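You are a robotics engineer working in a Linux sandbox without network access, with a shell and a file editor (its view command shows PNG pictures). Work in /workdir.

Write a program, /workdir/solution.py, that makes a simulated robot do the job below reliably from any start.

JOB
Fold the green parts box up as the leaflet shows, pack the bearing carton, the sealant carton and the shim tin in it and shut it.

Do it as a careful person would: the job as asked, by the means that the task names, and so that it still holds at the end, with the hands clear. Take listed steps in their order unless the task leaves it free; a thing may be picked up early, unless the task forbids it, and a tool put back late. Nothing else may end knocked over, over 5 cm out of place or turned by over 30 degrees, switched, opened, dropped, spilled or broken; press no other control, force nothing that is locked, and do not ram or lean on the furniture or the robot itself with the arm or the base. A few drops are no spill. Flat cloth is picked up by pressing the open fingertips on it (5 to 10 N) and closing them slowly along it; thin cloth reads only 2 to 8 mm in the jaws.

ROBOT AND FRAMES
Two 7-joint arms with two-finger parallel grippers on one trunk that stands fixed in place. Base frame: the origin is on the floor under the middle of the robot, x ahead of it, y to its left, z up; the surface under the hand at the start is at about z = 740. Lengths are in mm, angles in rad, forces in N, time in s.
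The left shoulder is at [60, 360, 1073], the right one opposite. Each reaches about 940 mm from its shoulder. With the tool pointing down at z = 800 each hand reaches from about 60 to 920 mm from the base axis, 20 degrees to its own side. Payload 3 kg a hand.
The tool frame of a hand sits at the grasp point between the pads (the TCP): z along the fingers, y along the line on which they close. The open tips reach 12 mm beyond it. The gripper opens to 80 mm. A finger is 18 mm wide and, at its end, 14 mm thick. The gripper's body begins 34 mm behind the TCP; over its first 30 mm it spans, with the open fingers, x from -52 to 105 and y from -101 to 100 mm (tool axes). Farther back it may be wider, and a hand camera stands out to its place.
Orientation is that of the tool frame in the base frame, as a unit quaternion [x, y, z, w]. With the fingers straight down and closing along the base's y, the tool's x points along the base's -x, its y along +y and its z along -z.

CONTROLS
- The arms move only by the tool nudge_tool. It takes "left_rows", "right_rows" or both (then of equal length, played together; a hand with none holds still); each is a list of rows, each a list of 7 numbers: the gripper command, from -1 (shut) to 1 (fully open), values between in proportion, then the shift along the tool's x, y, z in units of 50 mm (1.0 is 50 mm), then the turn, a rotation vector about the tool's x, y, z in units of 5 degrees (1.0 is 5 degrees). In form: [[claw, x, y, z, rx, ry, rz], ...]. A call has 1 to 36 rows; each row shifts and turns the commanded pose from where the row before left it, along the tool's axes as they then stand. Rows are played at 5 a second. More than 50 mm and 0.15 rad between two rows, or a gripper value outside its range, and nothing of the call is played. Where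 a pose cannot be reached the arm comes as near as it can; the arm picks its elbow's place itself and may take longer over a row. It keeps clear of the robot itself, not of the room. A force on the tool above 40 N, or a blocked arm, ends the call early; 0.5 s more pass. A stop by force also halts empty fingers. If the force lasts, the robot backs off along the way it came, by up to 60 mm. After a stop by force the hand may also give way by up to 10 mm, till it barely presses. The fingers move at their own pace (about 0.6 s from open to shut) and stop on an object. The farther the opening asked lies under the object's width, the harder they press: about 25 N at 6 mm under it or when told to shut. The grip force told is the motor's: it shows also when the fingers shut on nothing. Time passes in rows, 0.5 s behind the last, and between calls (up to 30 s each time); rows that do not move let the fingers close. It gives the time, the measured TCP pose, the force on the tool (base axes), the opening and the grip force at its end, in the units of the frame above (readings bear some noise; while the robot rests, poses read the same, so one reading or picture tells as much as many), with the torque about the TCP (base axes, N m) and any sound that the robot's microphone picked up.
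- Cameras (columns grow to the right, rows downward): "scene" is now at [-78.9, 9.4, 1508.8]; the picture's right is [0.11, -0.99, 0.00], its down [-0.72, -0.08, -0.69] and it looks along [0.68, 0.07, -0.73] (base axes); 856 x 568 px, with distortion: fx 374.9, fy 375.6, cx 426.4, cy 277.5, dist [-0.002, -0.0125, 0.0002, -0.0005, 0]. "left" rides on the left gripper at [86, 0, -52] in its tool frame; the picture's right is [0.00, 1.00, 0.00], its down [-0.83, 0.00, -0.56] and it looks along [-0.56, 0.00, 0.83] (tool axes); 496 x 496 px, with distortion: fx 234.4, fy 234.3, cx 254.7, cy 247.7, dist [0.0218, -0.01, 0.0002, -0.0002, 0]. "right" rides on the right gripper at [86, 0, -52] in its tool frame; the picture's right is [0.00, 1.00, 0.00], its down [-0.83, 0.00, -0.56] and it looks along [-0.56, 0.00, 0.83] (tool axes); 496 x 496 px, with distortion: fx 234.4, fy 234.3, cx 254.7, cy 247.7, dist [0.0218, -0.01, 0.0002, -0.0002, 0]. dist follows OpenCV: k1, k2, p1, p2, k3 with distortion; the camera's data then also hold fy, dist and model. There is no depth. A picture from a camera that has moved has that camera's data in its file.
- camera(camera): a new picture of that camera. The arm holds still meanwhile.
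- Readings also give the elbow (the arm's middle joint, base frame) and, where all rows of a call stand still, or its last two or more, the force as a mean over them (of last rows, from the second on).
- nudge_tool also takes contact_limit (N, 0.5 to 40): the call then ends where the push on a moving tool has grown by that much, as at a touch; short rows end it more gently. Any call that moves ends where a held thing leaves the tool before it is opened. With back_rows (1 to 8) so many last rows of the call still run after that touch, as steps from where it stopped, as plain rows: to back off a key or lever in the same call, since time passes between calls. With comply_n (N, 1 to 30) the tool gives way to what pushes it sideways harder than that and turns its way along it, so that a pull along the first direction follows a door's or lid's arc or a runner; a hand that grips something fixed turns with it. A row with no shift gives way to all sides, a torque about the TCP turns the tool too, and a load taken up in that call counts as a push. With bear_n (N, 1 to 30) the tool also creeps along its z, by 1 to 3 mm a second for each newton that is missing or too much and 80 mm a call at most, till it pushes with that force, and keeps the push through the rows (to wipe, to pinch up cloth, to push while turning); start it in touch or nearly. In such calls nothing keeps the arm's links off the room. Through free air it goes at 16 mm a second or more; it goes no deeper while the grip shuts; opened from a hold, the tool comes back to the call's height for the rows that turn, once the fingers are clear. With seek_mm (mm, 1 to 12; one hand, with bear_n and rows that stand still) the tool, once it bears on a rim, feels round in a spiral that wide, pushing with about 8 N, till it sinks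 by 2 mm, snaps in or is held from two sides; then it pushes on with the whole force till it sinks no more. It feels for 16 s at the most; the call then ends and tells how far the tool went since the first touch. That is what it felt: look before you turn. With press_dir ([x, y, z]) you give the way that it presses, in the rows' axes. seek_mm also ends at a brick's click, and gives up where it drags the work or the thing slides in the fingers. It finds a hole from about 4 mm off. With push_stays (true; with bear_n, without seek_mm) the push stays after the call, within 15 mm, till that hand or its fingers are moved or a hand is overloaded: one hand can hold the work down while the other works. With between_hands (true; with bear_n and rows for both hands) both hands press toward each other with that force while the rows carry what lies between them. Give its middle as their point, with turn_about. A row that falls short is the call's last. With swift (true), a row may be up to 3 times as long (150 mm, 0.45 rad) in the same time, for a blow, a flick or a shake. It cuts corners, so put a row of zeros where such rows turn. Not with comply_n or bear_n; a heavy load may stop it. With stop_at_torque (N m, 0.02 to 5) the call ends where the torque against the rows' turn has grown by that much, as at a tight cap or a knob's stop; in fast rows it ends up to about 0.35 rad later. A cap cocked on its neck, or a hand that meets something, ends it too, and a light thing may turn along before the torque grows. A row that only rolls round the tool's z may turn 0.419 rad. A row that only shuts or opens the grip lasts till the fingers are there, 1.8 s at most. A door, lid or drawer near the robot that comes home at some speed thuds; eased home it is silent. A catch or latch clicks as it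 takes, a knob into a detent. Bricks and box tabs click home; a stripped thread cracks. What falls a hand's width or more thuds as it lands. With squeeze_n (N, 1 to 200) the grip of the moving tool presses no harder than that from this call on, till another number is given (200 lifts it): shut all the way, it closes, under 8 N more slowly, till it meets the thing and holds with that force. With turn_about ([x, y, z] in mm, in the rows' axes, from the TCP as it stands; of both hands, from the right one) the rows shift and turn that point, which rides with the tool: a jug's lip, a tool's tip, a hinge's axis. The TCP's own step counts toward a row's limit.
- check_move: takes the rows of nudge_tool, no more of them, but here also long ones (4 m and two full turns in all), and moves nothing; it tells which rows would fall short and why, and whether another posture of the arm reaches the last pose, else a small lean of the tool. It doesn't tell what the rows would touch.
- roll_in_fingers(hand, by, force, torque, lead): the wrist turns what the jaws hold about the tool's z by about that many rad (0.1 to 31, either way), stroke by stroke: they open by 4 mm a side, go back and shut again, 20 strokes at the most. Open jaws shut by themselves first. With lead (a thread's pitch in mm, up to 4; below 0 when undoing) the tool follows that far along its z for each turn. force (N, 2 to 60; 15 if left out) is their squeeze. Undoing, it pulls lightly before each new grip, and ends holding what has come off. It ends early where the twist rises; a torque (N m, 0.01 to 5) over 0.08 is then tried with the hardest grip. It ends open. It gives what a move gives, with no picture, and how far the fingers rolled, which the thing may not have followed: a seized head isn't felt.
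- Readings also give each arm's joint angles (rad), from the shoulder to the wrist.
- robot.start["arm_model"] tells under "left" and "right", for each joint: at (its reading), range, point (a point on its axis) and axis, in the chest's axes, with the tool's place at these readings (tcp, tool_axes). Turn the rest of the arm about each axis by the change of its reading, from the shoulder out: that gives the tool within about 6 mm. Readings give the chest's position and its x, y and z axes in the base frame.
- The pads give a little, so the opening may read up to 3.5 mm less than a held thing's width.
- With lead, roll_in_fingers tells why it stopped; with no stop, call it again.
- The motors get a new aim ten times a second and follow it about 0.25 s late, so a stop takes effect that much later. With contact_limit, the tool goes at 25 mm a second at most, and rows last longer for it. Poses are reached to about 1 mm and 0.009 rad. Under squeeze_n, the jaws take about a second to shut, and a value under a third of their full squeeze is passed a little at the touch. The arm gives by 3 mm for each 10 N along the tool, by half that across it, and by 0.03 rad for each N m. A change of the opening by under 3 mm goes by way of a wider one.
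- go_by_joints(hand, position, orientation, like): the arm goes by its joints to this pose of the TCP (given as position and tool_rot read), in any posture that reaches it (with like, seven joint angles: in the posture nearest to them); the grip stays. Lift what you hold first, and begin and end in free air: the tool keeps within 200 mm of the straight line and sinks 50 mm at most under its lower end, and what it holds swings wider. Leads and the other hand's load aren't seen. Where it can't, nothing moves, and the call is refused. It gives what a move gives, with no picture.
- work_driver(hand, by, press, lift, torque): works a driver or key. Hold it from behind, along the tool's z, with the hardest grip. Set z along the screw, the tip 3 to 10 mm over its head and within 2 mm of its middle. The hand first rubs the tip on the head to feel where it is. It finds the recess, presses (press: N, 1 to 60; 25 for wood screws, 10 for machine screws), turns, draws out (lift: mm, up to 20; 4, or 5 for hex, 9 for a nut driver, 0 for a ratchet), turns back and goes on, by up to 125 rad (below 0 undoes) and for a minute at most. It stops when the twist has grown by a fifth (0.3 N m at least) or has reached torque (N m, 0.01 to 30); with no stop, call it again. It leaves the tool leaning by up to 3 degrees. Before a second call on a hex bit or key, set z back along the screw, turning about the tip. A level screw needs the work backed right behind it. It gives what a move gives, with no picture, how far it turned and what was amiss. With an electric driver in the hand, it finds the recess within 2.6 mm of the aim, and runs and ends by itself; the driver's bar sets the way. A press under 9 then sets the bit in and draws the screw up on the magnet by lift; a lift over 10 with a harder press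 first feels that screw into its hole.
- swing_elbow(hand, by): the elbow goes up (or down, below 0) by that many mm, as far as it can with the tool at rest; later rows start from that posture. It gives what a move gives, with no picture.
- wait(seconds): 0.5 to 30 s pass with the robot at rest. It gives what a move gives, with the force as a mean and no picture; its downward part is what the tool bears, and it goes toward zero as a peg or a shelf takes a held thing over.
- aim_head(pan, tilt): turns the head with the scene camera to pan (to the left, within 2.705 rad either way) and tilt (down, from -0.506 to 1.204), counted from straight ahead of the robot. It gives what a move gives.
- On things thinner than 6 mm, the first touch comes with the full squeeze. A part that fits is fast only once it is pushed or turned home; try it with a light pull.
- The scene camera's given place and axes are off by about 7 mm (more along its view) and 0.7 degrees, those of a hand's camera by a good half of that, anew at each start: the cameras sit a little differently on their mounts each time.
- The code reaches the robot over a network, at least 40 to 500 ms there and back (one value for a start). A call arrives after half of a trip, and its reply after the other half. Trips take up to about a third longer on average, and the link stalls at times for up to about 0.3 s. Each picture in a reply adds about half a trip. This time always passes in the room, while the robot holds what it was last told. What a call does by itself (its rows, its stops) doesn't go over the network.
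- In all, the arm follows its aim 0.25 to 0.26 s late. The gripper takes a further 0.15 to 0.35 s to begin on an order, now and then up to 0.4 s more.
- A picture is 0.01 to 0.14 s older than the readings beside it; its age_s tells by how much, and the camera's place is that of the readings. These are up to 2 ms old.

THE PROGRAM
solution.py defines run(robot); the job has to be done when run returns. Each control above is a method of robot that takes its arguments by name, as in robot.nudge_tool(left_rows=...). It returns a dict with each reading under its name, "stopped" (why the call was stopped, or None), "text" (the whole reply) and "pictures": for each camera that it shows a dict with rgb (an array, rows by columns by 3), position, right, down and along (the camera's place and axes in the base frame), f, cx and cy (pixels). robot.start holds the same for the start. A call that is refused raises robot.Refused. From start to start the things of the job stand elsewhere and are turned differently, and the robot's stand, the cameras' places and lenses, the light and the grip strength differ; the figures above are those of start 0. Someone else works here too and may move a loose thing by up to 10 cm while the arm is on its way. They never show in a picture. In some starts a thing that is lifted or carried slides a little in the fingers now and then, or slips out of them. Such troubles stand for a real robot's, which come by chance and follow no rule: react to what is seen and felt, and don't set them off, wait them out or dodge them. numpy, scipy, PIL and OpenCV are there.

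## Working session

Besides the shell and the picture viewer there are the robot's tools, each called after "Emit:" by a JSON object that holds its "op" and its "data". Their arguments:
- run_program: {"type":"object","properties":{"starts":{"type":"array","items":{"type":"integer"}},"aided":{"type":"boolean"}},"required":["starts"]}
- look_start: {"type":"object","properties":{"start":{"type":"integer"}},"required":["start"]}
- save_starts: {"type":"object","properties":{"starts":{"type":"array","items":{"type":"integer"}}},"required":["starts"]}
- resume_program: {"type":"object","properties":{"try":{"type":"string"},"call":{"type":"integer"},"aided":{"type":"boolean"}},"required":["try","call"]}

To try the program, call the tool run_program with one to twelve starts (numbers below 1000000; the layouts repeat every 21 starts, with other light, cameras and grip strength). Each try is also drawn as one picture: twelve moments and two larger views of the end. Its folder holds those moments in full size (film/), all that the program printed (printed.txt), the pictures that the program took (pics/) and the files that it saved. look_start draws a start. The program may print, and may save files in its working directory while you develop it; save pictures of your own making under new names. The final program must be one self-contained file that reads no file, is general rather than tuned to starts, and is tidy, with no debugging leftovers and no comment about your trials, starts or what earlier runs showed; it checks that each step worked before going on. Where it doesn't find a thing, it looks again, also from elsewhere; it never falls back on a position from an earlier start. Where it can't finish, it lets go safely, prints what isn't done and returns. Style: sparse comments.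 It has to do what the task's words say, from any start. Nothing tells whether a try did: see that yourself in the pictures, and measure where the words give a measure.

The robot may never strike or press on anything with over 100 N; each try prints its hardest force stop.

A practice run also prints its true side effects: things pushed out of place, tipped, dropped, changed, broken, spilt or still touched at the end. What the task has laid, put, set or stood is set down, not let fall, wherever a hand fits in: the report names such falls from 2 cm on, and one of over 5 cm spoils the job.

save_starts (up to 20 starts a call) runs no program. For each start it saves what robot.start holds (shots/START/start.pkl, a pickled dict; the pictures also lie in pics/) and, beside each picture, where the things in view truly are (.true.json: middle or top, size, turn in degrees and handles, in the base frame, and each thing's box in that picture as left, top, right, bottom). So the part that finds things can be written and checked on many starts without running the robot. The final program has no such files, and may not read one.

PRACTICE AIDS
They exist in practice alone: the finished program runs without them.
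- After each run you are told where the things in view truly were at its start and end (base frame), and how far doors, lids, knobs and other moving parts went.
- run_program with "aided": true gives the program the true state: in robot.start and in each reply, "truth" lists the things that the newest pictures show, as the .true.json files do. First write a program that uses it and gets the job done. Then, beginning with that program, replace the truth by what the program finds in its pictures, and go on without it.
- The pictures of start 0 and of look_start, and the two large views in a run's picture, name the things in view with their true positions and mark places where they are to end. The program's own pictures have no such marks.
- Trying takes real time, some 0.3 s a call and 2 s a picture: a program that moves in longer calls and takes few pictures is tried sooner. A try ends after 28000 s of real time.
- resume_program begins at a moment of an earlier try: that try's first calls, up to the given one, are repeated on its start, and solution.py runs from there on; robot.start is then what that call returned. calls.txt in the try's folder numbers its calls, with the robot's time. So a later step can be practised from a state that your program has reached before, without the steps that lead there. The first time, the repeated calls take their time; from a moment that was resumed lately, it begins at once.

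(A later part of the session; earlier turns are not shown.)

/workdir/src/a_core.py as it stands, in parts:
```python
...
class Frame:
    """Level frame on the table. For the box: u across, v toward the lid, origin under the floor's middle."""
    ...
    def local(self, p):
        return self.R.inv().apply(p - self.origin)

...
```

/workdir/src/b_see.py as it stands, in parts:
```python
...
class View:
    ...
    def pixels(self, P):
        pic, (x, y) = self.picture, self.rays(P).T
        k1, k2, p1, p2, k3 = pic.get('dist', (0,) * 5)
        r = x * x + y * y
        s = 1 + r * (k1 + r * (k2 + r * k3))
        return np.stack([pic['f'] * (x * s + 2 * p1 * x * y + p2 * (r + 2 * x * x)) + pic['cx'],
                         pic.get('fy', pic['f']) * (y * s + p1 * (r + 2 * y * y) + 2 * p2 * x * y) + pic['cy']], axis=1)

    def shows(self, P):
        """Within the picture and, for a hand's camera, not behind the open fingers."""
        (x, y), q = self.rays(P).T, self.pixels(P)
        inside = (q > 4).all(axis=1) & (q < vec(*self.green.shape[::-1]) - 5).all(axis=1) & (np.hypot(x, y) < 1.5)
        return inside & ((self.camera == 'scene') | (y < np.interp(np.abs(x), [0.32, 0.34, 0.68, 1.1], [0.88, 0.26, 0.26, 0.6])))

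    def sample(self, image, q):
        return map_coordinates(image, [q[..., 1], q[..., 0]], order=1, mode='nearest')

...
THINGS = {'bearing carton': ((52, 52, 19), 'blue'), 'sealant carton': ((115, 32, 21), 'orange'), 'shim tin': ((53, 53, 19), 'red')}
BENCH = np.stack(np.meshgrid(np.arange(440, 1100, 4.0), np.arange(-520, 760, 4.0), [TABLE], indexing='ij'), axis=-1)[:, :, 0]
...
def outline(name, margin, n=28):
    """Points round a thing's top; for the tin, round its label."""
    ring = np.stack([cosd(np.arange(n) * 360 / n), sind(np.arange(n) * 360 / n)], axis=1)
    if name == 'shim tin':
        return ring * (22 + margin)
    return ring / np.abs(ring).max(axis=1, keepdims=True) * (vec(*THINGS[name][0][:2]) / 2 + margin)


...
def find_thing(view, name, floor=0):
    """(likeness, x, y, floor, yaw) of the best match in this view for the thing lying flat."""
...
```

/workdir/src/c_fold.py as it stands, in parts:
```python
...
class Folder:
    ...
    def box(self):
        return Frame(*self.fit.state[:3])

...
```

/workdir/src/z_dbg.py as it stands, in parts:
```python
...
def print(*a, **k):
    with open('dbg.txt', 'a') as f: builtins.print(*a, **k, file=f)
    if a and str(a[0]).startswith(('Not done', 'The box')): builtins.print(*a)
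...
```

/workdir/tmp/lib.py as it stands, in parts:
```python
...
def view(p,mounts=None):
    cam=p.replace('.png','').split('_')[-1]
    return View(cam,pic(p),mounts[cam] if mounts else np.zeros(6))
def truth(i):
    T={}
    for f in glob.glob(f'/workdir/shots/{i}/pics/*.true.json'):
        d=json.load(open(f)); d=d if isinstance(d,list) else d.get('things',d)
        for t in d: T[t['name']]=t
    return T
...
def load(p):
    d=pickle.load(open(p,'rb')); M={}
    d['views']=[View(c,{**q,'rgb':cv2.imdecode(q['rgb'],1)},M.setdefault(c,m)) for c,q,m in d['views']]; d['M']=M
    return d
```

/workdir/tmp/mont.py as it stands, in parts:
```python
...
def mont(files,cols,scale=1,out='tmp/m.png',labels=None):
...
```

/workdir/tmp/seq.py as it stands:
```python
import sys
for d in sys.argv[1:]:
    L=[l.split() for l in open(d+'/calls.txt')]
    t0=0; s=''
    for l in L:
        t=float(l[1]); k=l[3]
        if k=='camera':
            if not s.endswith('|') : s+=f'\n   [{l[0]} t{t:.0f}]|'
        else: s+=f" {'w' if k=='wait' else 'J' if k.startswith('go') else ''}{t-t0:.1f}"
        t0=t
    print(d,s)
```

View /workdir/tmp/pre.png

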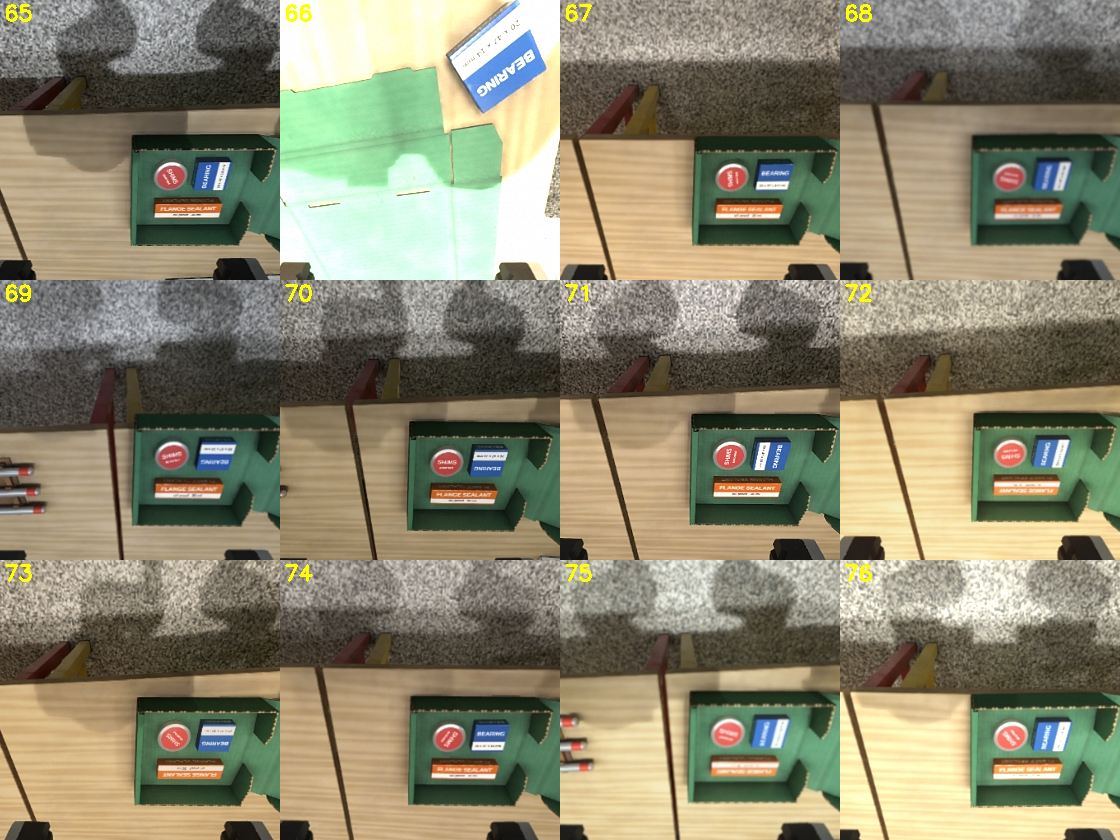

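View /workdir/tmp/post.png

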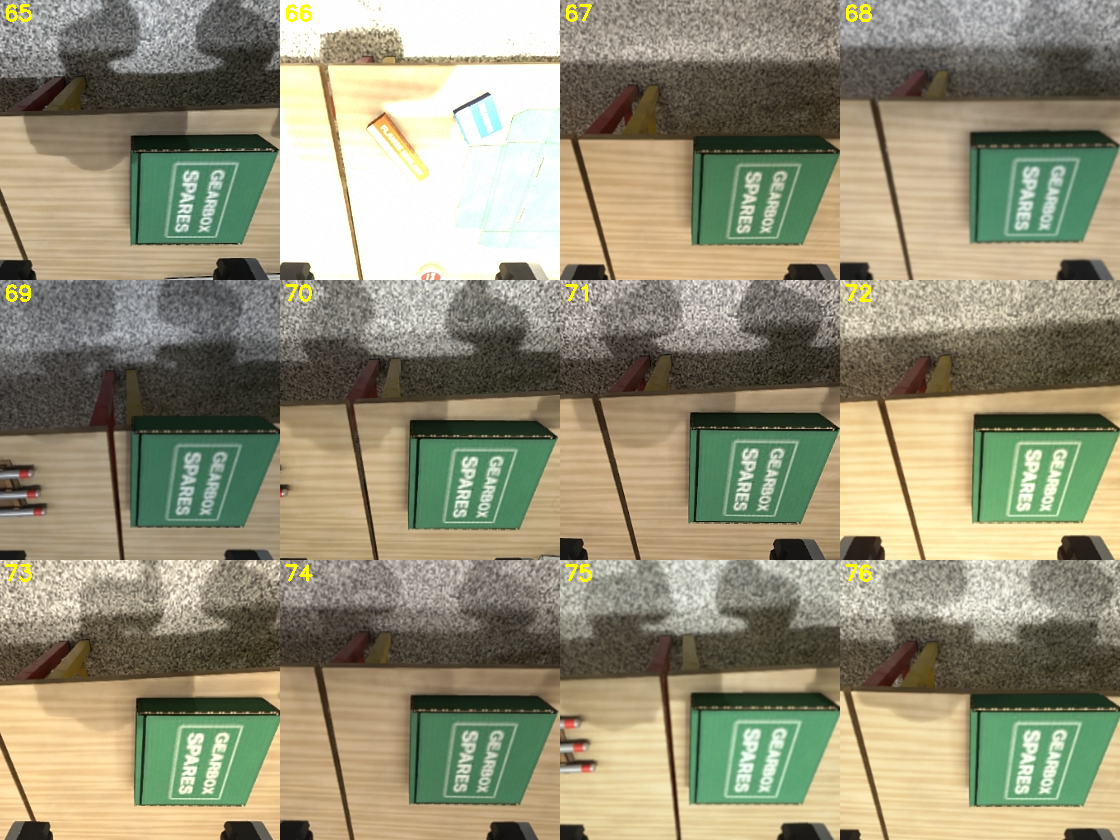

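```bash
cd /workdir; python3 tmp/seq.py runs/067_start69 runs/067_start74 | cut -c1-260
```

```text
runs/067_start69 
   [1 t0]| 4.1
   [5 t6]| 3.9
   [8 t11]| 3.4
   [11 t16]| 6.8 5.6
   [15 t29]| 2.8
   [17 t33]| 3.4
   [19 t37]| 5.1
   [21 t42]| 2.4 2.2 2.1 1.7 2.3 2.3 1.4 3.9
   [30 t61]| 3.0
   [32 t64]| 4.0
   [34 t69]| 4.1
   [36 t74]| 3.4
   [38 t77]| 4.8
   [41 t100]| 2.3 2.4 2.3 1.7 1.3 4.5 1.1 3.4 2.1 1.4 4.1
   [53 t128]| 2.8
   [55 t131]| 3.5
   [57 t135]| 7.4
   [59 t142]| 3.0 2.3 2.1 1.7 1.3 4.8 1.8 3.4 1.9 1.5 4.6
   [71 t171]| 4.0
   [73 t176]| 2.5 2.1 2.2 1.7 1.3 3.3 1.3 3.1 2.1 1.4 3.7
   [85 t201]| 4.5 4.3
   [88 t210]| 3.4 1.5 1.9 6.1 1.5 1.5 2.8 2.1
   [98 t232]| 4.2 3.9 1.7 2.7 2.1 1.1 1.4 1.7 7.3 1.3 1.8 1.4 6.0 4.1 w8.0 3.6 1.5 1.7 1.7 4.1 4.9
   [121 t299]| 4.7 4.0 1.7 2.8 2.9 1.5 2.2 7.4 1.7 1.7 1.3 6.0 4.1 w8.0 3.0 2.1 1.6 1.8 4.1 4.2
   [143 t367]| 5.2 2.1 1.8 2.7 2.9 7.7 w5.0 3.8 2.8 1.1 7.0 w5.0 3.9 1.5 4.9 2.5
   [161 t428]| 4.6 2.8 1.7 2.7 2.7 8.0 w4.8 6.4 2.9 7.0 w5.1 6.3 1.7 1.9 2.3 3.9
   [179 t494]| 3.3 4.0 1.7 2.7 2.8 1.5 1.8 7.3 1.7 2.5 1.6 5.8 3.0 2.7 1.6 4.1 2.1
   [198 t546]| 4.6 2.8 1.8 2.7 8.1 2.4 1.1 2.1 1.3 2.1 1.3 1.9 1.7 1.2 2.5 1.8 1.5 1.2 2.3 1.8 2.0 1.5 1.6 w1.5 2.7 w1.5 2.4 w4.0 1.7 w4.0 2.3 1.9 1.3 3.3 w1.5 1.9 w1.5 1.7 w6.0 1.4 w6.0 2.3 2.1 1.5 1.3 2.4 3.9
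   [247 t658]| 4.9 3.0 2.3 1.7 3.2 2.5 1.5 2.7 3.9
   [258 t685]| 4.3 3.7 1.1 2.7 1.8 2.7 2.4 1.5 1.7 2.0 7.3 1.3 1.8 1.3 6.0 4.2 w7.9 3.1 1.3 1.8 1.6 4.3 4.2
   [283 t756]| 4.5 4.1 2.0 2.7 2.9 1.5 1.5 7.3 1.3 1.5 1.7 6.0 4.1 w7.8 3.2 1.3 1.7 1.8 4.1 4.2
   [305 t822]| 4.5 3.0 2.4 1.7 1.6 2.2 1.6 2.6 4.1
   [316 t847]| 3.1 3.9 1.8 2.6 2.3 1.7 1.6 7.3 2.1 1.7 1.4 6.0 3.0 w4.9 2.6 1.3 1.6 2.0 4.3 2.9
   [338 t906]| 4.4 2.1 1.8 2.5 2.9 1.9 2.8 1.8 5.6 w8.9 4.0 2.5 1.3 1.6 2.5 4.3
   [356 t958]| 6.3 2.7
   [360 t968]| 4.6
   [362 t974]| 2.3 2.4 2.1 1.7 1.3 2.5 2.3 1.4 2.8 4.2
   [373 t997]| 3.0 2.7
   [377 t1004]| 2.7
   [379 t1007]| 2.7
   [381 t1010]| 2.9
   [383 t1013]| 2.7
   [385 t1016]| 3.9 2.3 4.4 1.3 2.4 2.3 1.3 2.7 4.3
   [396 t1056]| 3.2 2.5
   [400 t1063]| 2.8
   [402 t1066]| 2.8
   [404 t1070]| 3.5
   [406 t1074]| 2.8
   [408 t1077]| 4.1
   [411 t1096]| 2.2 2.4 2.1 1.7 1.8 1.3 3.6 3.2 1.9 1.2 1.9 4.0
   [424 t1124]| 4.6
   [426 t1128]| 2.6 2.3 2.2 1.6 1.9 1.7 3.5 3.2 1.9 1.4 1.9 4.0
   [439 t1157]| 4.6
   [441 t1162]| 2.2 2.1 2.1 1.7 1.4 2.5 2.5 1.4 2.6 4.1
   [452 t1185]| 3.0 2.5
   [456 t1192]| 3.4
   [458 t1196]| 2.7
   [460 t1199]| 2.7
   [462 t1202]| 3.0
   [464 t1205]| 3.3
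   [467 t1223]| 2.3 2.6 2.2 1.8 1.3 3.0 2.8 3.1 1.9 1.3 1.9 4.0
   [480 t1252]| 3.9 2.8
   [483 t1259]| 4.2 4.0 8.1 2.1 6.9 6.7 2.7 2.4 2.5 w11.0 3.7 2.5 4.3
   [498 t1321]|
runs/067_start74 
   [1 t0]| 3.2
   [5 t4]| 3.6
   [8 t8]| 2.9
   [11 t11]| 6.5 5.2
   [15 t23]| 4.0
   [17 t27]| 2.1 2.0 1.9 1.4 1.1 2.4 1.0 2.7 1.9 1.0 3.9
   [29 t49]| 3.8
   [31 t53]| 2.0 2.0 1.9 1.4 1.0 3.1 0.8 3.0 1.9 1.0 3.9
   [43 t75]| 3.5
   [45 t78]| 1.8 2.0 1.9 1.4 1.2 3.0 1.1 3.0 1.7 1.0 3.2
   [57 t100]| 4.0 4.1
   [60 t108]| 3.0 1.3 1.6 4.0 1.3 1.2 2.5 1.8
   [70 t125]| 3.9 3.7 1.6 2.5 1.8 1.2 1.3 7.0 1.3 1.4 1.2 5.7 3.8 w7.7 2.6 1.0 1.4 1.7 3.8 3.8
   [92 t184]| 4.0 3.7 1.4 2.4 2.0 1.3 1.2 7.1 2.0 1.4 1.1 5.6 3.8 w7.7 2.6 1.1 1.3 1.5 4.0 3.8
   [114 t244]| 4.8 1.8 1.5 2.4 2.6 6.7 w4.6 4.4 2.5 6.7 w4.6 3.6 1.5 4.6 2.1
   [131 t298]| 4.4 2.5 1.5 2.4 2.5 6.9 w4.6 6.0 2.7 6.7 w4.6 6.8 1.3 1.6 2.0 3.7
   [149 t359]| 3.1 3.9 1.5 2.4 1.9 1.2 1.2 7.1 1.4 2.2 1.3 5.6 2.7 2.5 1.3 3.8 1.8
   [168 t404]| 4.0 2.6 1.5 2.4 7.9 2.0 0.8 1.9 1.0 1.9 1.0 1.5 1.5 1.0 1.9 1.2 0.9 2.1 1.5 1.3 1.5 1.4 1.5 1.4 1.0 w1.2 1.8 w1.1 1.7 w3.6 1.8 w3.7 1.0 w3.6 0.9 w3.6 2.0 2.3 1.2 1.0 2.0 3.7
   [212 t487]| 4.6 2.5 1.4 2.5 7.8 2.3 0.8 1.8 1.8 1.9 1.0 1.8 0.9 2.9 1.3 0.9 2.0 1.5 1.4 1.3 1.2 w1.1 1.9 w1.1 1.4 w3.7 1.6 w3.6 1.3 w3.6 1.1 w3.6 2.8 2.0 1.3 1.0 2.0 3.7
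   [252 t568]| 4.5 0.8 3.5 1.4 1.4 1.3 1.4 w1.1 1.9 w1.1 1.6 w3.7 1.6 w3.6 1.9 1.8 1.1 3.0 w1.1 1.9 w1.1 1.5 w5.6 0.9 w5.6 2.0 1.9 1.2 1.7 3.6
   [284 t633]| 4.6 2.8 1.9 1.4 3.0 1.9 1.2 2.3 3.6
   [295 t656]| 3.8 3.5 2.4 1.5 2.4 1.9 1.2 1.2 7.1 1.8 1.4 1.1 5.6 3.9 w7.6 2.7 1.0 1.2 2.2 3.9 3.8
   [318 t718]| 4.7 2.8 1.9 1.4 1.2 1.8 1.3 1.6 3.7
   [329 t738]| 3.8 3.8 1.5 2.4 2.6 1.2 1.4 7.1 1.0 1.5 1.1 5.7 3.8 w7.6 2.8 1.1 1.2 1.6 3.9 3.8
   [351 t798]| 3.6 3.8 1.4 2.5 2.6 1.2 1.2 7.1 1.0 1.5 1.0 5.7 2.6 w4.6 2.3 1.0 1.4 1.1 3.8 2.6
   [373 t850]| 3.9 2.4 1.4 2.1 2.5 1.6 1.8 1.5 5.2 w8.7 3.6 2.0 1.1 1.4 2.2 4.0
   [391 t896]| 6.7 1.8
   [395 t905]| 4.0
   [397 t909]| 1.8 1.9 2.0 1.4 1.1 1.7 3.2 3.0 1.8 1.0 1.7 3.6
   [410 t934]| 4.1
   [412 t938]| 2.2 1.8 1.8 1.5 1.4 1.2 3.1 3.0 1.8 1.2 1.7 3.6
   [425 t962]| 3.9
   [427 t966]| 1.8 1.9 2.0 2.1 1.0 3.0 3.5
   [435 t982]| 3.4 2.4
   [439 t988]| 3.2
   [441 t991]| 2.3
   [443 t994]| 2.3
   [445 t996]| 2.4
   [447 t999]| 3.7
   [450 t1015]| 1.8 1.9 1.8 1.5 1.4 2.8 2.5 2.7 1.8 1.1 1.6 3.7
   [463 t1040]| 3.3 1.6
   [466 t1045]| 3.9 3.0 7.9 1.0 6.7 6.4 2.4 2.1 2.3 w10.6 3.5 2.4 4.1
   [481 t1101]|
```

```bash
cd /workdir; cat tmp/mont.py; ls runs/067_start69/pics | grep png | tr '\n' ' '; echo; ls runs/067_start74/pics | grep png | tr '\n' ' '; cat src/z_dbg.py | head -150
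```

```text
import cv2,numpy as np,sys
def mont(files,cols,scale=1,out='tmp/m.png',labels=None):
    ims=[cv2.imread(f) if isinstance(f,str) else f for f in files]
    ims=[cv2.resize(i,None,fx=scale,fy=scale,interpolation=cv2.INTER_AREA if scale<1 else cv2.INTER_CUBIC) for i in ims]
    h=max(i.shape[0] for i in ims);w=max(i.shape[1] for i in ims)
    rows=(len(ims)+cols-1)//cols
    M=np.zeros((rows*h,cols*w,3),np.uint8)
    for k,i in enumerate(ims):
        M[k//cols*h:k//cols*h+i.shape[0],k%cols*w:k%cols*w+i.shape[1]]=i
        cv2.putText(M,str(labels[k] if labels else k),(k%cols*w+3,k//cols*h+16),0,0.55,(0,0,255),2)
    cv2.imwrite(out,M)
000_left.png 000_right.png 000_scene.png 001_scene.png 002_left.png 003_right.png 006_left.png 007_right.png 010_left.png 011_right.png 013_left.png 014_right.png 020_right.png 022_right.png 025_right.png 028_right.png 040_right.png 042_right.png 045_right.png 047_right.png 050_right.png 051_scene.png 053_right.png 069_right.png 072_right.png 074_right.png 077_right.png 092_right.png 094_right.png 109_right.png 112_left.png 113_right.png 124_left.png 125_right.png 151_left.png 152_right.png 176_left.png 177_right.png 197_left.png 198_right.png 217_left.png 218_right.png 238_left.png 239_right.png 291_left.png 292_right.png 303_left.png 304_right.png 329_left.png 330_right.png 353_left.png 354_right.png 364_left.png 365_right.png 388_left.png 389_right.png 407_left.png 408_right.png 411_right.png 413_right.png 425_left.png 426_right.png 429_right.png 431_right.png 433_right.png 435_right.png 437_right.png 438_scene.png 448_left.png 449_right.png 452_right.png 454_right.png 456_right.png 458_right.png 460_right.png 461_scene.png 463_right.png 476_right.png 478_right.png 492_right.png 494_right.png 505_left.png 506_right.png 509_right.png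 511_right.png 513_right.png 515_right.png 517_right.png 518_scene.png 520_right.png 533_right.png 536_left.png 537_right.png 552_left.png 553_right.png 
000_left.png 000_right.png 000_scene.png 001_scene.png 002_left.png 003_right.png 005_left.png 006_right.png 009_left.png 010_right.png 012_left.png 013_right.png 018_right.png 020_right.png 036_right.png 038_right.png 054_right.png 056_right.png 072_right.png 076_left.png 077_right.png 089_left.png 090_right.png 117_left.png 118_right.png 143_left.png 144_right.png 164_left.png 165_right.png 185_left.png 186_right.png 206_left.png 207_right.png 253_left.png 254_right.png 296_left.png 297_right.png 330_left.png 331_right.png 342_left.png 343_right.png 366_left.png 367_right.png 378_left.png 379_right.png 401_left.png 402_right.png 425_left.png 426_right.png 444_left.png 445_right.png 448_right.png 450_right.png 463_right.png 465_right.png 479_right.png 481_right.png 489_left.png 490_right.png 493_right.png 495_right.png 498_right.png 500_right.png 502_right.png 503_scene.png 505_right.png 518_right.png 521_left.png 522_right.png 537_left.png 538_right.png 

np.set_printoptions(precision=1, suppress=True, linewidth=200)
import json, pickle, traceback
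DBG = {'truth': {}, 'n': 0}
import builtins
def print(*a, **k):
    with open('dbg.txt', 'a') as f: builtins.print(*a, **k, file=f)
    if a and str(a[0]).startswith(('Not done', 'The box')): builtins.print(*a)
ABBR = {'front': 'front wall', 'top': 'wall top', 'inner': 'inner wall', 'back': 'back wall', 'lid': 'lid', 'flap': 'lid flap'}
for _s, _n in ((-1, 'left'), (1, 'right')):
    ABBR.update({('side', _s): _n + ' side', ('wing', _s): _n + ' lid wing', ('ear', _s, 1): _n + ' back ear', ('ear', _s, -1): _n + ' front ear'})
ab = lambda n: ''.join(w[0] for w in n.split()).upper()


def _note(self, r, old=Arms.note):
    old(self, r)
    open('log.txt', 'a').write(json.dumps({k: (v if isinstance(v, (str, float, int, type(None))) else list(v)) for k, v in r.items() if k not in ('pictures', 'truth', 'chest axes')}) + '\n')
    known = ('stops so far', 't:', 'left_', 'right_', 'chest', 'head', 'left joints', 'right joints')
    for l in r['text'].split('\n'):
        if not l.startswith(known) and 'as much as was asked' not in l and 'held thing' not in l: print('  ! t%.0f' % r['t'], l[:150])
Arms.note = _note


def _views(self, *cams):
    out = []
    for c in cams:
        r = self.robot.camera(camera=c)
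        DBG['truth'].update({x['name'].replace('green parts box ', ''): x for x in r.get('truth', [])})
        out.append(View(c, r['pictures'][c], self.mounts[c]))
    DBG['views'] = DBG.get('views', [])[-5:] + out
    return out
Eyes.views = _views


def _refine(self, views, *a, old=BoxFinder.refine, **k):
    before = self.state.copy()
    q = old(self, views, *a, **k)
    DBG['q'] = q; DBG['last'] = views
    return q
BoxFinder.refine = _refine


def REPORT(self, tag, before):
    T, f = DBG['truth'], self.fit
    b = T.get('green parts box')
    DBG['n'] += 1
    pickle.dump(dict(tag=tag, before=before, after=f.state.copy(), truth=dict(T), views=[(v.camera, {**v.picture, 'rgb': cv2.imencode('.png', v.picture['rgb'])[1]}, v.mount.copy()) for v in DBG['last']]), open('look%02d.pkl' % DBG['n'], 'wb'))
    s = ' '.join(f"{ab(ABBR[n])}={f[n]:.0f}" + (f"/{T[ABBR[n]]['now']:.0f}" if ABBR[n] in T else '') for n in Card.NAMES[1:]
                 if n in tag or (n == 'back' and 'lid' in tag) or (ABBR[n] in T and abs(T[ABBR[n]]['now'] - f[n]) > 4))
    print('t%.0f L%d q%.2f' % (self.arms.reply['t'], DBG['n'], DBG['q']), f.state[:3], 'err', f.state[:3] - [*b['centre'][:2], b['yaw']] if b else '', s)


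def _look(self, *creases, old=Folder.look):
    DBG['truth'] = {}; before = self.fit.state.copy()
    try:
        old(self, *creases)
    except Trouble:
        print('  LOOK FAILED')
        raise
    finally:
        REPORT(self, creases, before)
Folder.look = _look


def _find_blank(self, old=Folder.find_blank):
    try:
        return old(self)
    finally:
        REPORT(self, (), self.fit.state.copy()); print('  mounts', *[np.round(m, 2).tolist() for m in list(self.eyes.mounts.values())[:2]])
Folder.find_blank = _find_blank


def _sight(self, view, name, *a, old=Packer.sight):
    ok = old(self, view, name, *a)
    T = DBG['truth'].get(name)
    if not ok: print('  unseen', name, '%.2f' % find_thing(view, name)[0], T and T['centre'])
    elif T:
        t = self.things[name]; e = np.append(t.origin[:2] - T['centre'][:2], wrap(t.yaw - T['yaw'], 0, 90) * (name != 'shim tin'))
        if np.abs(e).max() > 4: print('  off', name, e)
    return ok
Packer.sight = _sight


def _take(self, hand, name, *a, old=Packer.take):
    g = old(self, hand, name, *a)
    print('t%.0f take' % self.arms.reply['t'], name[:4], hand, g and '%s lean %s' % (g[0], yaw_and_lean(hand, g[1])[1]), '%.1f' % self.arms.opening(hand))
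    return g
Packer.take = _take


def _bring(self, hand, name, path, old=Packer.bring):
    old(self, hand, name, path); print('  brought', not self.mishap, path[-1][-1][0])
Packer.bring = _bring


def _bear(self, hand, pusher, path, force, old=Folder.bear_along):
    try:
        old(self, hand, pusher, path, force)
    finally:
        pass
Folder.bear_along = _bear


def _miss(self, *a):
    print('  MISS', [(f.name, f.lineno) for f in traceback.extract_stack()[-5:-1]])
Miss.__init__ = _miss


def _lean(self, hand, force, old=Arms.lean_on):
    old(self, hand, force); print('  lean %.0f z%.1f w%.1f' % (self.force(hand)[2], self.pose(hand)[0][2], self.opening(hand)), self.clicks, end='')
Arms.lean_on = _lean


def SHOW(job, tag='', cams='scene'):
    DBG['truth'] = {}
    job.eyes.views(*cams.split()); T = DBG['truth']
    b = T.get('green parts box', {})
    print(tag, FORCE(job, 'left'), FORCE(job, 'right'), *[int(x) for x in b.get('centre', [])], b.get('yaw'), b.get('tilt') or '', ' '.join(f"{ab(n)}={t['now']:.1f}" for n, t in T.items() if ab(n) in ('BW', 'L', 'LF', 'LLW', 'RLW')))


def FORCE(job, h):
    return job.box.R.inv().apply(job.arms.force(h))


def _pinit(self, *a, old=Packer.__init__):
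    old(self, *a); DBG['packer'] = self
Packer.__init__ = _pinit


def _report(self, tag, before, old=REPORT):
    old(self, tag, before)
    P = DBG.get('packer')
    json.dump(dict(t=self.arms.reply['t'], state=self.fit.state.tolist(), mounts={k: v.tolist() for k, v in self.eyes.mounts.items()}, clicks=self.arms.clicks,
                   things={n: [*t.origin[:2], t.yaw, t.floor] for n, t in (P.things if P else {}).items()}), open('state%02d.json' % DBG['n'], 'w'), default=float)
REPORT = _report


def ANG(job, tag, names, cams='scene', hand='right'):
    DBG['truth'] = {}
    job.eyes.views(*cams.split()); T = DBG['truth']
    print(tag, FORCE(job, hand), 'w%.1f' % job.arms.opening(hand), ' '.join(f"{ab(n)}={t['now']:.0f}" for n, t in T.items() if ab(n) in names.split()))


def _survey(self, views, name, old=Packer.survey):
    ok = old(self, views, name); t = self.things.get(name); T = DBG['truth'].get(name)
    print('  survey', name[:4], ok, t and vec(*t.origin[:2], t.floor, t.yaw), T and (T['centre'], T['yaw'], T.get('tilt')))
    return ok
Packer.survey = _survey
```

```bash
cd /workdir; python3 - <<'EOF'
import sys; sys.path.insert(0,'tmp')
from mont import mont
L='020 022 025 028 040 053 069 072 411 413 429 452 463 492 494 509'.split()
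mont([f'runs/067_start69/pics/{n}_right.png' for n in L]+[f'runs/067_start74/pics/{n}_right.png' for n in ('207','254','297','331')],5,0.6,labels=L+['74:207','254','297','331'])
EOF
```

```text
(no output)
```

View /workdir/tmp/m.png

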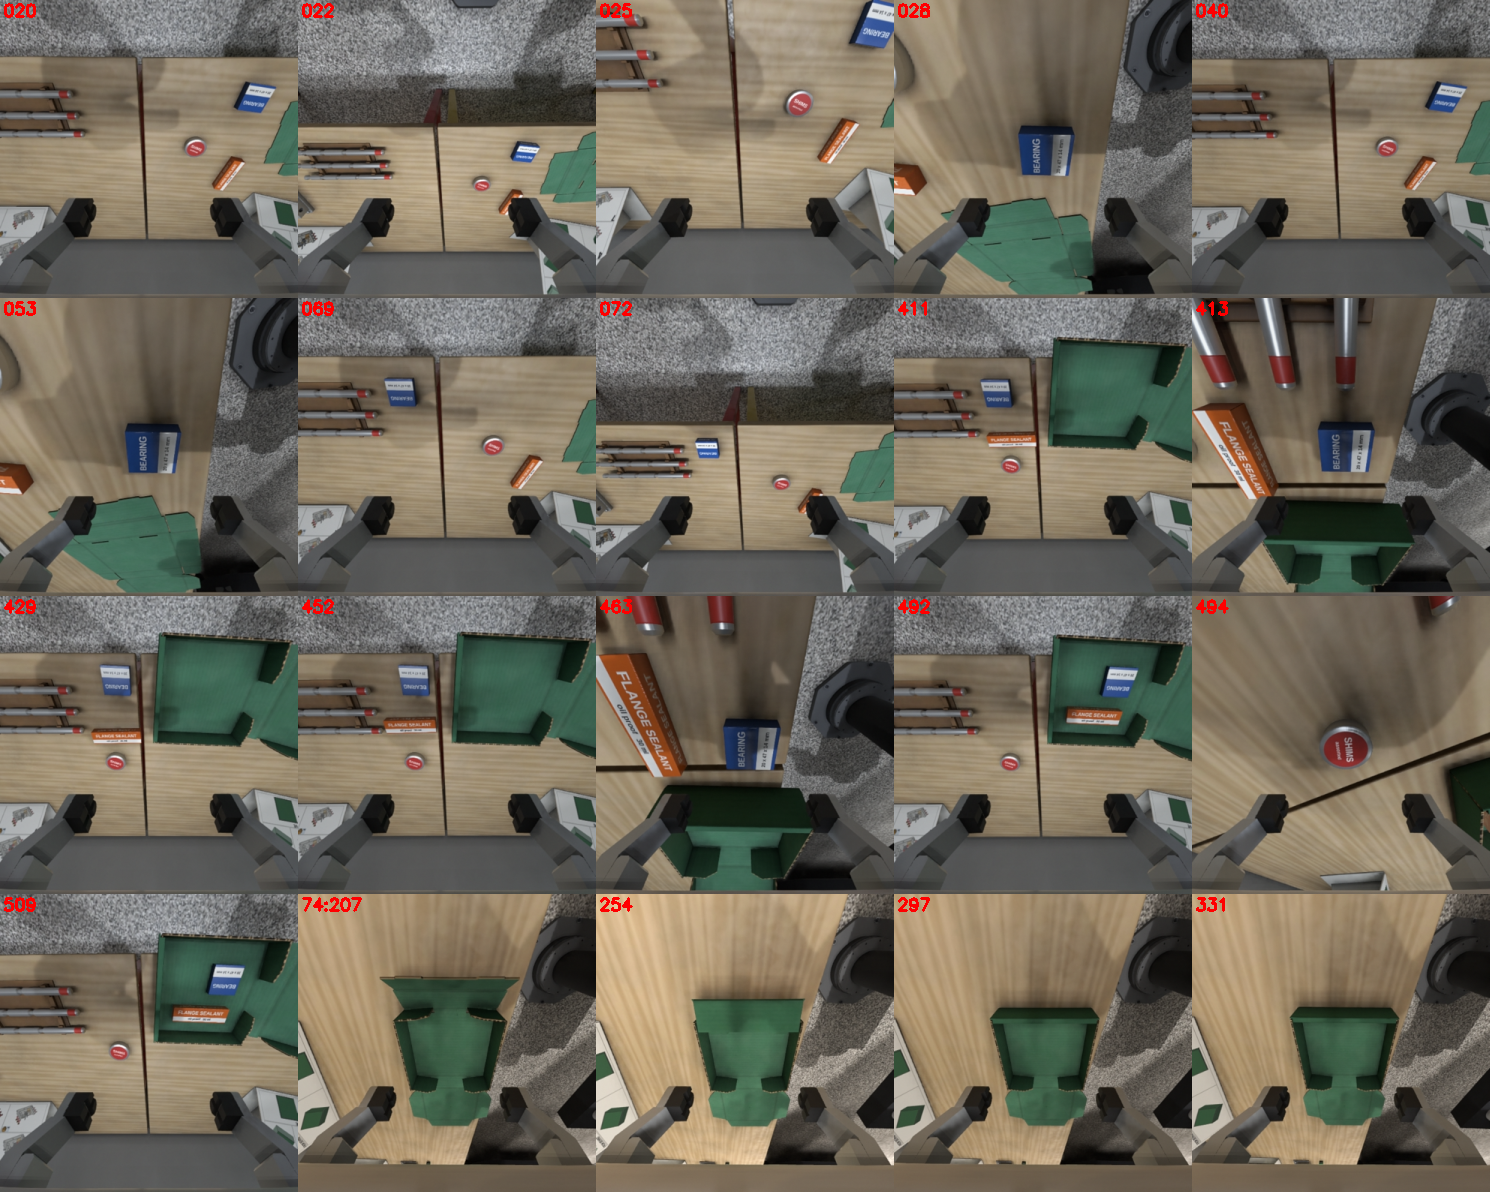

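```bash
cd /workdir; cat shots/66/pics/000_right.true.json | head -c 1200; echo; cat > tmp/t30.py <<'EOF'
from lib import *
import os
from multiprocessing import Pool
def one(i):
    out=[]
    for cam in ('right','left'):
        v=view(f'shots/{i}/pics/000_{cam}.png'); T=truth(i); clip=(v.rgb.max(axis=2)>250).mean()
        for n in THINGS:
            if n not in T: continue
            t=T[n]; P=Frame(*t['centre'][:2],t['yaw']).R.apply(np.insert(outline(n,6),2,19,axis=1))+[*t['centre'][:2],740]
            s,x,y,_,yaw=find_thing(v,n); e=np.hypot(x-t['centre'][0],y-t['centre'][1])
            out.append((i,cam,n[:4],int(100*clip),bool(v.shows(P).all()),round(float(s),2),round(float(e),1),int(np.linalg.norm(v.position-P[0]))))
    return out
if __name__=='__main__':
    with Pool(2) as p: R=sum(p.map(one,sorted(os.listdir('shots'))),[])
    pickle.dump(R,open(f'tmp/t30_{sys.argv[1]}.pkl','wb'))
    V=[r for r in R if r[4] and r[7]<480]
    for lo,hi in ((0,1),(1,10),(10,40),(40,101)):
        for n in ('bear','seal','shim'):
            s=np.array([r[5]*(r[6]<25) for r in V if lo<=r[3]<hi and r[2]==n])
            if len(s): print(lo,hi,n,len(s),'>.72 %.2f  >.6 %.2f  median %.2f'%((s>.72).mean(),(s>.6).mean(),np.median(s)))
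    print('weak',[r for r in V if r[5]<0.6])
    print('false',[r for r in R if r[5]>0.52 and r[6]>25])
EOF
time python3 tmp/t30.py old
```

```text
{"time_s": 0.0, "things": [{"name": "green parts box", "centre": [713.0, 41.0, 741.0], "size": [183.0, 193.0, 3.0], "yaw": -1.0, "tilt": 0, "foot_top_z": [740.0, 743.0], "box": [398, 162, 513, 272]}, {"name": "bearing carton", "centre": [582.0, -162.0, 749.0], "size": [52.0, 52.0, 19.0], "yaw": 28.0, "tilt": 0, "foot_top_z": [740.0, 759.0], "box": [345, 97, 406, 164]}, {"name": "green parts box inside", "top": [713.0, 43.0, 743.0], "size": [156.0, 156.0], "yaw": -1.0}, {"name": "sealant carton", "centre": [629.0, -271.0, 750.0], "size": [115.0, 32.0, 21.0], "yaw": 36.0, "tilt": 0, "foot_top_z": [740.0, 761.0], "box": [246, 123, 315, 214]}, {"name": "shim tin", "centre": [930.0, -207.0, 749.0], "size": [53.0, 53.0, 19.0], "yaw": -5.0, "tilt": 0, "foot_top_z": [740.0, 759.0], "box": [291, 308, 318, 332]}, {"name": "green parts box left back ear", "centre": [597.0, 165.0, 741.0], "handles": [[607.0, 187.0, 741.0]], "moves": "turns", "axis": [1.0, -0.01, 0.0], "pivot": [596.0, 136.0, 741.0], "now": 0.0, "shut_open": [90.0, 0.0]}, {"name": "green parts box left lid wing", "centre": [608.0, 287.0, 741.0], "handles": [[592.0, 299.0, 741.0]], "moves": "turns", "axis": [0.01, 1.0, 0.0], "pi
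0 1 bear 127 >.72 1.00  >.6 1.00  median 0.95
0 1 seal 91 >.72 0.98  >.6 1.00  median 0.86
0 1 shim 85 >.72 1.00  >.6 1.00  median 1.00
1 10 bear 16 >.72 1.00  >.6 1.00  median 0.97
1 10 seal 13 >.72 0.69  >.6 0.85  median 0.77
1 10 shim 11 >.72 1.00  >.6 1.00  median 1.00
10 40 bear 11 >.72 1.00  >.6 1.00  median 0.98
10 40 seal 6 >.72 0.33  >.6 0.50  median 0.61
10 40 shim 8 >.72 1.00  >.6 1.00  median 1.00
40 101 bear 2 >.72 0.00  >.6 0.00  median 0.28
40 101 seal 2 >.72 0.00  >.6 0.00  median 0.00
40 101 shim 1 >.72 0.00  >.6 0.00  median 0.55
weak [('502', 'right', 'seal', 4, True, 0.58, 11.0, 416), ('513', 'right', 'bear', 44, True, 0.56, 3.7, 426), ('513', 'right', 'seal', 44, True, 0.5, 126.7, 343), ('513', 'right', 'shim', 44, True, 0.55, 6.7, 381), ('525', 'right', 'seal', 20, True, 0.51, 6.8, 389), ('542', 'right', 'seal', 16, True, 0.52, 11.3, 479), ('565', 'right', 'seal', 9, True, 0.52, 14.1, 439), ('566', 'right', 'seal', 24, True, 0.51, 9.7, 457), ('66', 'right', 'bear', 73, True, 0.0, 604.1, 350), ('66', 'right', 'seal', 73, True, 0.29, 326.9, 343)]
false [('524', 'left', 'seal', 0, False, 0.55, 37.2, 659), ('546', 'left', 'seal', 23, False, 0.57, 28.3, 642), ('553', 'left', 'seal', 1, False, 0.7, 29.8, 638), ('586', 'left', 'seal', 0, False, 0.63, 27.6, 712)]
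real	2m36.623s
user	4m57.007s
sys	0m2.730s
```

```bash
cd /workdir; cat > tmp/t31.py <<'EOF'
from lib import *
def masks(v):
    c=v.colours; im=np.zeros(v.rgb.shape)
    for m,col in ((c['white'],(200,200,200)),(v.green,(0,160,0)),(c['blue'],(255,80,0)),(c['orange'],(0,150,255)),(c['red'],(0,0,255))):
        im=im*(1-m[...,None])+m[...,None]*col
    return np.uint8(im)
if __name__=='__main__':
    F=[a if '/' in a else f'shots/{a}/pics/000_right.png' for a in sys.argv[1:]]
    V=[view(f) for f in F]
    mont([v.picture['rgb'][:370,60:496,::-1] for v in V]+[masks(v)[:370,60:496] for v in V],len(V),min(1,1560/436/len(V)),labels=[a[-14:] for a in sys.argv[1:]]*2)
EOF
python3 tmp/t31.py 513 525 566 565 502
```

```text
(no output)
```

View /workdir/tmp/m.png

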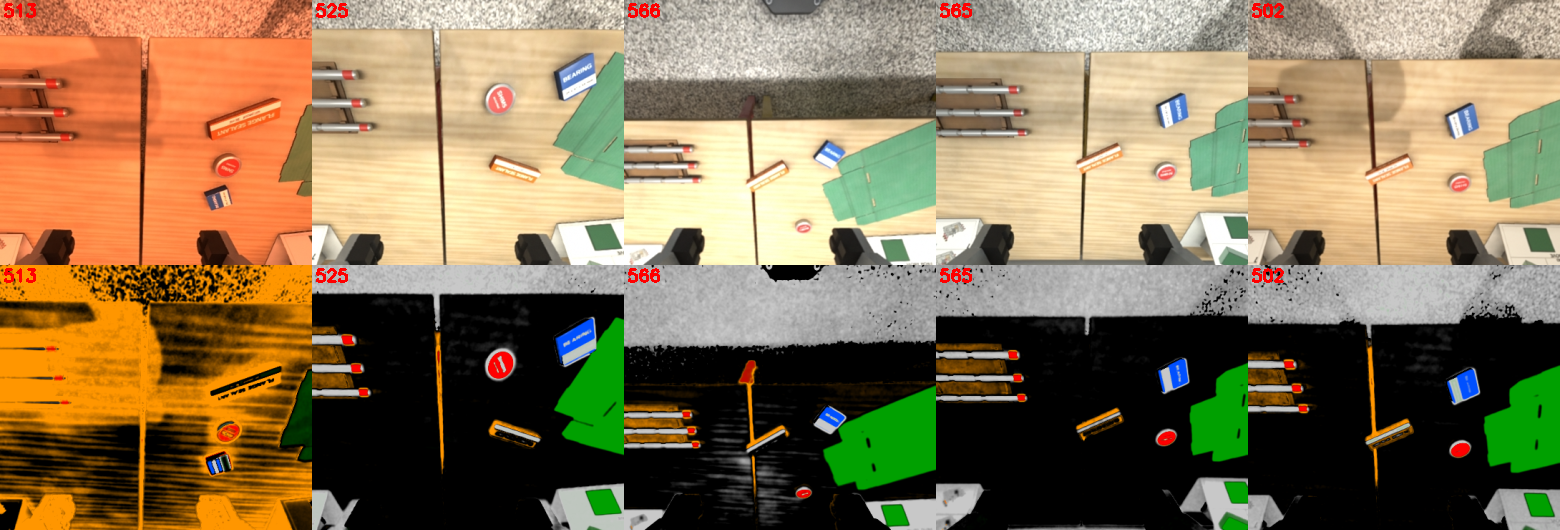

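```bash
cd /workdir; cat > tmp/t32.py <<'EOF'
from lib import *
import os
R=[]
for i in sorted(os.listdir('shots')):
    T=truth(i); b=T['green parts box']; box=Frame(*b['centre'][:2],b['yaw'])
    P=BENCH[::3,::3].reshape(-1,3); u,v_,_=box.local(P).T
    card=(abs(u)<75)&(v_>-190)&(v_<320); wood=((abs(u)>160)|(v_<-225)|(v_>392))&(P[:,0]>590)&(P[:,0]<860)&(P[:,1]>-290)&(P[:,1]<700)
    for cam in ('scene','left','right'):
        v=view(f'shots/{i}/pics/000_{cam}.png'); ok=v.shows(P); q=v.pixels(P)
        C=np.stack([v.sample(v.rgb[...,k],q) for k in range(3)],1)
        g=np.float32(v.picture['rgb'][...,1]); L=np.abs(cv2.Laplacian(g,-1))
        f=lambda m:np.median(C[m&ok],0) if (m&ok).sum()>10 else np.full(3,np.nan)
        R.append(dict(i=i,cam=cam,wood=f(wood),card=f(card),grey=np.median(v.rgb[470:490,150:350],(0,1)),sharp=np.percentile(L,99.5),grain=np.median(L[470:490,150:350]),black=np.percentile(v.rgb,0.5)))
pickle.dump(R,open('tmp/t32.pkl','wb'))
EOF
python3 tmp/t32.py; cat > tmp/t33.py <<'EOF'
import pickle,numpy as np
R=pickle.load(open('tmp/t32.pkl','rb'))
h=lambda c:-np.diff(np.log(c+8))
for cams in (('left','right'),('scene',)):
  S=[r for r in R if r['cam'] in cams]; print(cams)
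  for name,f in dict(woodwarm=lambda r:h(r['wood'])[0],woodyel=lambda r:h(r['wood'])[1],woodg=lambda r:r['wood'][1],cardwarm=lambda r:(h(r['card'])-h(r['wood']))[0],cardyel=lambda r:(h(r['card'])-h(r['wood']))[1],
    greywarm=lambda r:(h(r['wood'])-h(r['grey']))[0],greyyel=lambda r:(h(r['wood'])-h(r['grey']))[1],grey=lambda r:r['grey'][1],sharp=lambda r:r['sharp'],grain=lambda r:r['grain'],black=lambda r:r['black']).items():
    if len(cams)==1 and name[:4] in('grey','grai'): continue
    L=sorted((round(float(f(r)),2),r['i']+r['cam'][0]) for r in S if np.isfinite(f(r)))
    print('  ',name,*['%g:%s'%l for l in L[:5]],'... %g ...'%L[len(L)//2][0],*['%g:%s'%l for l in L[-5:]])
EOF
python3 tmp/t33.py
```

```text
('left', 'right')
   woodwarm 0:566r 0:66r 0.04:509r 0.05:300010r 0.05:512r ... 0.14 ... 0.22:5l 0.23:18l 0.23:5r 0.25:516r 0.61:513r
   woodyel 0:66r 0.13:300010r 0.13:530r 0.13:599r 0.16:300021r ... 0.25 ... 0.34:562l 0.34:66l 0.36:5l 0.38:516r 0.58:513r
   woodg 108.33:300006l 109.45:7l 110.19:300022l 113.95:300022r 115.75:7r ... 169.86 ... 231.1:300039l 240.21:512r 240.53:531l 254.2:566r 254.31:66r
   cardwarm -0.57:0l -0.57:12l -0.57:17l -0.57:300006l -0.57:300025l ... -0.55 ... -0.45:4r -0.45:512r -0.43:546l -0.39:566r -0.05:66r
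   cardyel -0.03:559l -0.02:12l -0.02:300009l -0.02:300010l -0.02:300032l ... 0.01 ... 0.04:511r 0.04:566r 0.05:300021r 0.05:546r 0.05:595r
   greywarm -0.07:66r -0:4r -0:566r 0.01:546l 0.02:512r ... 0.11 ... 0.25:300018l 0.26:4l 0.26:566l 0.28:509l 0.28:6l
   greyyel -0.15:66r 0.05:4r 0.06:300018r 0.06:544r 0.08:10l ... 0.18 ... 0.22:587l 0.23:12l 0.23:300038l 0.23:545l 0.26:500l
   grey 51.76:501l 59.31:18l 59.76:552r 60.75:300032l 62.1:300026l ... 89.3 ... 217.63:589l 236.72:504l 237.57:595l 239.55:300035l 254.43:500l
   sharp 30:587r 30:5r 31:554l 32:555l 32:577l ... 76 ... 161:578r 165:300007r 178:583l 182:542l 187:571l
   grain 2:0l 2:0r 2:10r 2:11r 2:12l ... 2 ... 7:6l 7:8l 9:300018l 10:300021l 10:589l
   black 6.2:501l 6.65:300026l 6.71:300038l 6.93:300006l 7.71:574l ... 16.92 ... 27.63:546l 27.88:521r 29.4:525r 31.35:530r 53.75:66r
('scene',)
   woodwarm 0.02:592s 0.03:3s 0.04:300012s 0.06:300030s 0.07:516s ... 0.14 ... 0.2:578s 0.21:502s 0.21:5s 0.22:300020s 0.23:300023s
   woodyel 0.16:300012s 0.17:503s 0.17:584s 0.17:6s 0.18:300024s ... 0.25 ... 0.32:5s 0.32:8s 0.33:300020s 0.33:561s 0.37:545s
   woodg 105.32:7s 106.41:300022s 112.01:300009s 113.61:12s 120.45:513s ... 160.58 ... 217.63:571s 218.34:556s 221.07:4s 223.43:500s 247.64:3s
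   cardwarm -0.57:12s -0.57:300025s -0.57:300036s -0.57:513s -0.57:525s ... -0.55 ... -0.47:4s -0.47:500s -0.47:546s -0.47:571s -0.39:3s
   cardyel -0.03:300009s -0.02:508s -0.02:559s -0.02:560s -0.01:13s ... 0.01 ... 0.02:578s 0.02:579s 0.02:584s 0.03:510s 0.03:534s
   sharp 59:300022s 59:586s 65:19s 66:545s 68:300009s ... 116 ... 175:551s 177:518s 180:300015s 183:595s 184:553s
   black 7.25:300019s 8.47:7s 9.6:508s 9.8:545s 9.84:574s ... 15.95 ... 24.94:556s 27.22:581s 28.01:4s 29.14:567s 29.91:3s
```

```bash
cd /workdir; cat > tmp/t34.py <<'EOF'
from lib import *
for s in (66,72,69):
    out=[]
    for p in sorted(glob.glob(f'runs/067_start{s}/pics/*_right.png'))[:26:1 if s==66 else 2]:
        v=view(p); r,g,b=cv2.split(np.log(v.rgb+8)); w,y=r-g,g-b
        m=(w>0.02)&(w<.45)&(y>.15)&(y<.7)&(v.rgb.max(2)<245)
        out.append('%.2f/%.2f/%d(%d%%)'%(np.median(w[m]),np.median(y[m]),np.exp(np.median(g[m]))-8,100*m.mean()))
    print(s,*out)
v=view('runs/067_start66/pics/018_right.png')
print(v.rgb[275:295:2,400].astype(int).tolist()); print(v.rgb[100:170:6,200].astype(int).tolist()); print(v.rgb[156,125:170:3].astype(int).tolist())
print(np.percentile(v.picture['rgb'][200:300,20:80],[0.1,1,10,50,90]))
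ims=[]
for s in (525,566,565,502,542):
    v=view(f'shots/{s}/pics/000_right.png'); q=v.pixels(np.array([truth(s)['sealant carton']['centre']]))[0].astype(int)
    ims.append(v.picture['rgb'][q[1]-40:q[1]+40,q[0]-40:q[0]+40,::-1]); print(s,v.rgb[q[1]-14:q[1]+16:3,q[0]].astype(int).tolist())
mont(ims,5,3.8)
EOF
python3 tmp/t34.py
```

```text
66 0.06/0.16/200(9%) 0.05/0.16/205(12%) 0.05/0.17/200(13%) 0.07/0.19/150(7%) 0.06/0.20/134(7%) 0.05/0.16/204(10%) 0.09/0.24/154(14%) 0.04/0.17/213(14%) 0.04/0.19/201(12%) 0.07/0.19/175(10%)
72 0.10/0.22/130(36%) 0.11/0.26/161(41%) 0.11/0.25/174(44%) 0.16/0.31/164(67%) 0.12/0.25/123(41%) 0.14/0.26/169(48%) 0.12/0.29/181(84%) 0.14/0.28/164(54%) 0.10/0.23/154(37%) 0.11/0.24/156(40%) 0.11/0.27/156(61%) 0.12/0.26/160(47%) 0.12/0.24/166(46%)
69 0.10/0.19/148(29%) 0.10/0.19/134(40%) 0.10/0.17/128(22%) 0.10/0.19/148(32%) 0.10/0.18/120(42%) 0.10/0.19/152(32%) 0.10/0.19/141(46%) 0.10/0.18/113(42%) 0.10/0.19/142(32%) 0.10/0.18/144(57%) 0.10/0.18/117(71%) 0.10/0.18/146(26%) 0.10/0.18/140(28%)
[[238, 254, 253], [235, 254, 253], [234, 253, 252], [237, 253, 253], [237, 254, 254], [240, 254, 253], [246, 254, 254], [251, 254, 254], [254, 254, 254], [254, 254, 254]]
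[[254, 254, 199], [245, 242, 208], [252, 234, 175], [254, 253, 207], [254, 254, 218], [254, 254, 224], [253, 253, 215], [254, 254, 217], [254, 254, 234], [254, 254, 219], [254, 254, 213], [253, 253, 199]]
[[254, 254, 244], [254, 254, 254], [254, 254, 249], [250, 241, 195], [244, 209, 116], [252, 244, 196], [254, 251, 191], [247, 222, 126], [249, 217, 124], [252, 219, 125], [229, 181, 122], [185, 109, 64], [166, 105, 63], [161, 119, 79], [192, 162, 119]]
[250. 251. 253. 255. 255.]
525 [[207, 178, 135], [195, 161, 121], [168, 109, 69], [236, 188, 148], [252, 251, 246], [254, 246, 223], [238, 178, 105], [251, 218, 153], [245, 174, 90], [251, 186, 116]]
566 [[254, 232, 186], [234, 201, 158], [157, 109, 73], [181, 114, 73], [253, 242, 223], [254, 254, 248], [243, 220, 171], [253, 240, 187], [250, 226, 166], [251, 229, 164]]
565 [[165, 132, 101], [154, 101, 67], [234, 186, 149], [241, 235, 223], [250, 211, 169], [250, 199, 137], [253, 225, 174], [243, 177, 112], [248, 216, 170], [248, 222, 179]]
502 [[222, 182, 137], [171, 127, 91], [159, 101, 64], [219, 157, 119], [250, 238, 223], [252, 223, 195], [245, 176, 121], [254, 214, 169], [245, 169, 109], [252, 194, 138]]
542 [[219, 183, 133], [200, 149, 101], [207, 135, 81], [241, 154, 81], [245, 179, 108], [253, 231, 173], [249, 199, 130], [236, 176, 109], [248, 226, 185], [249, 244, 230]]
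```

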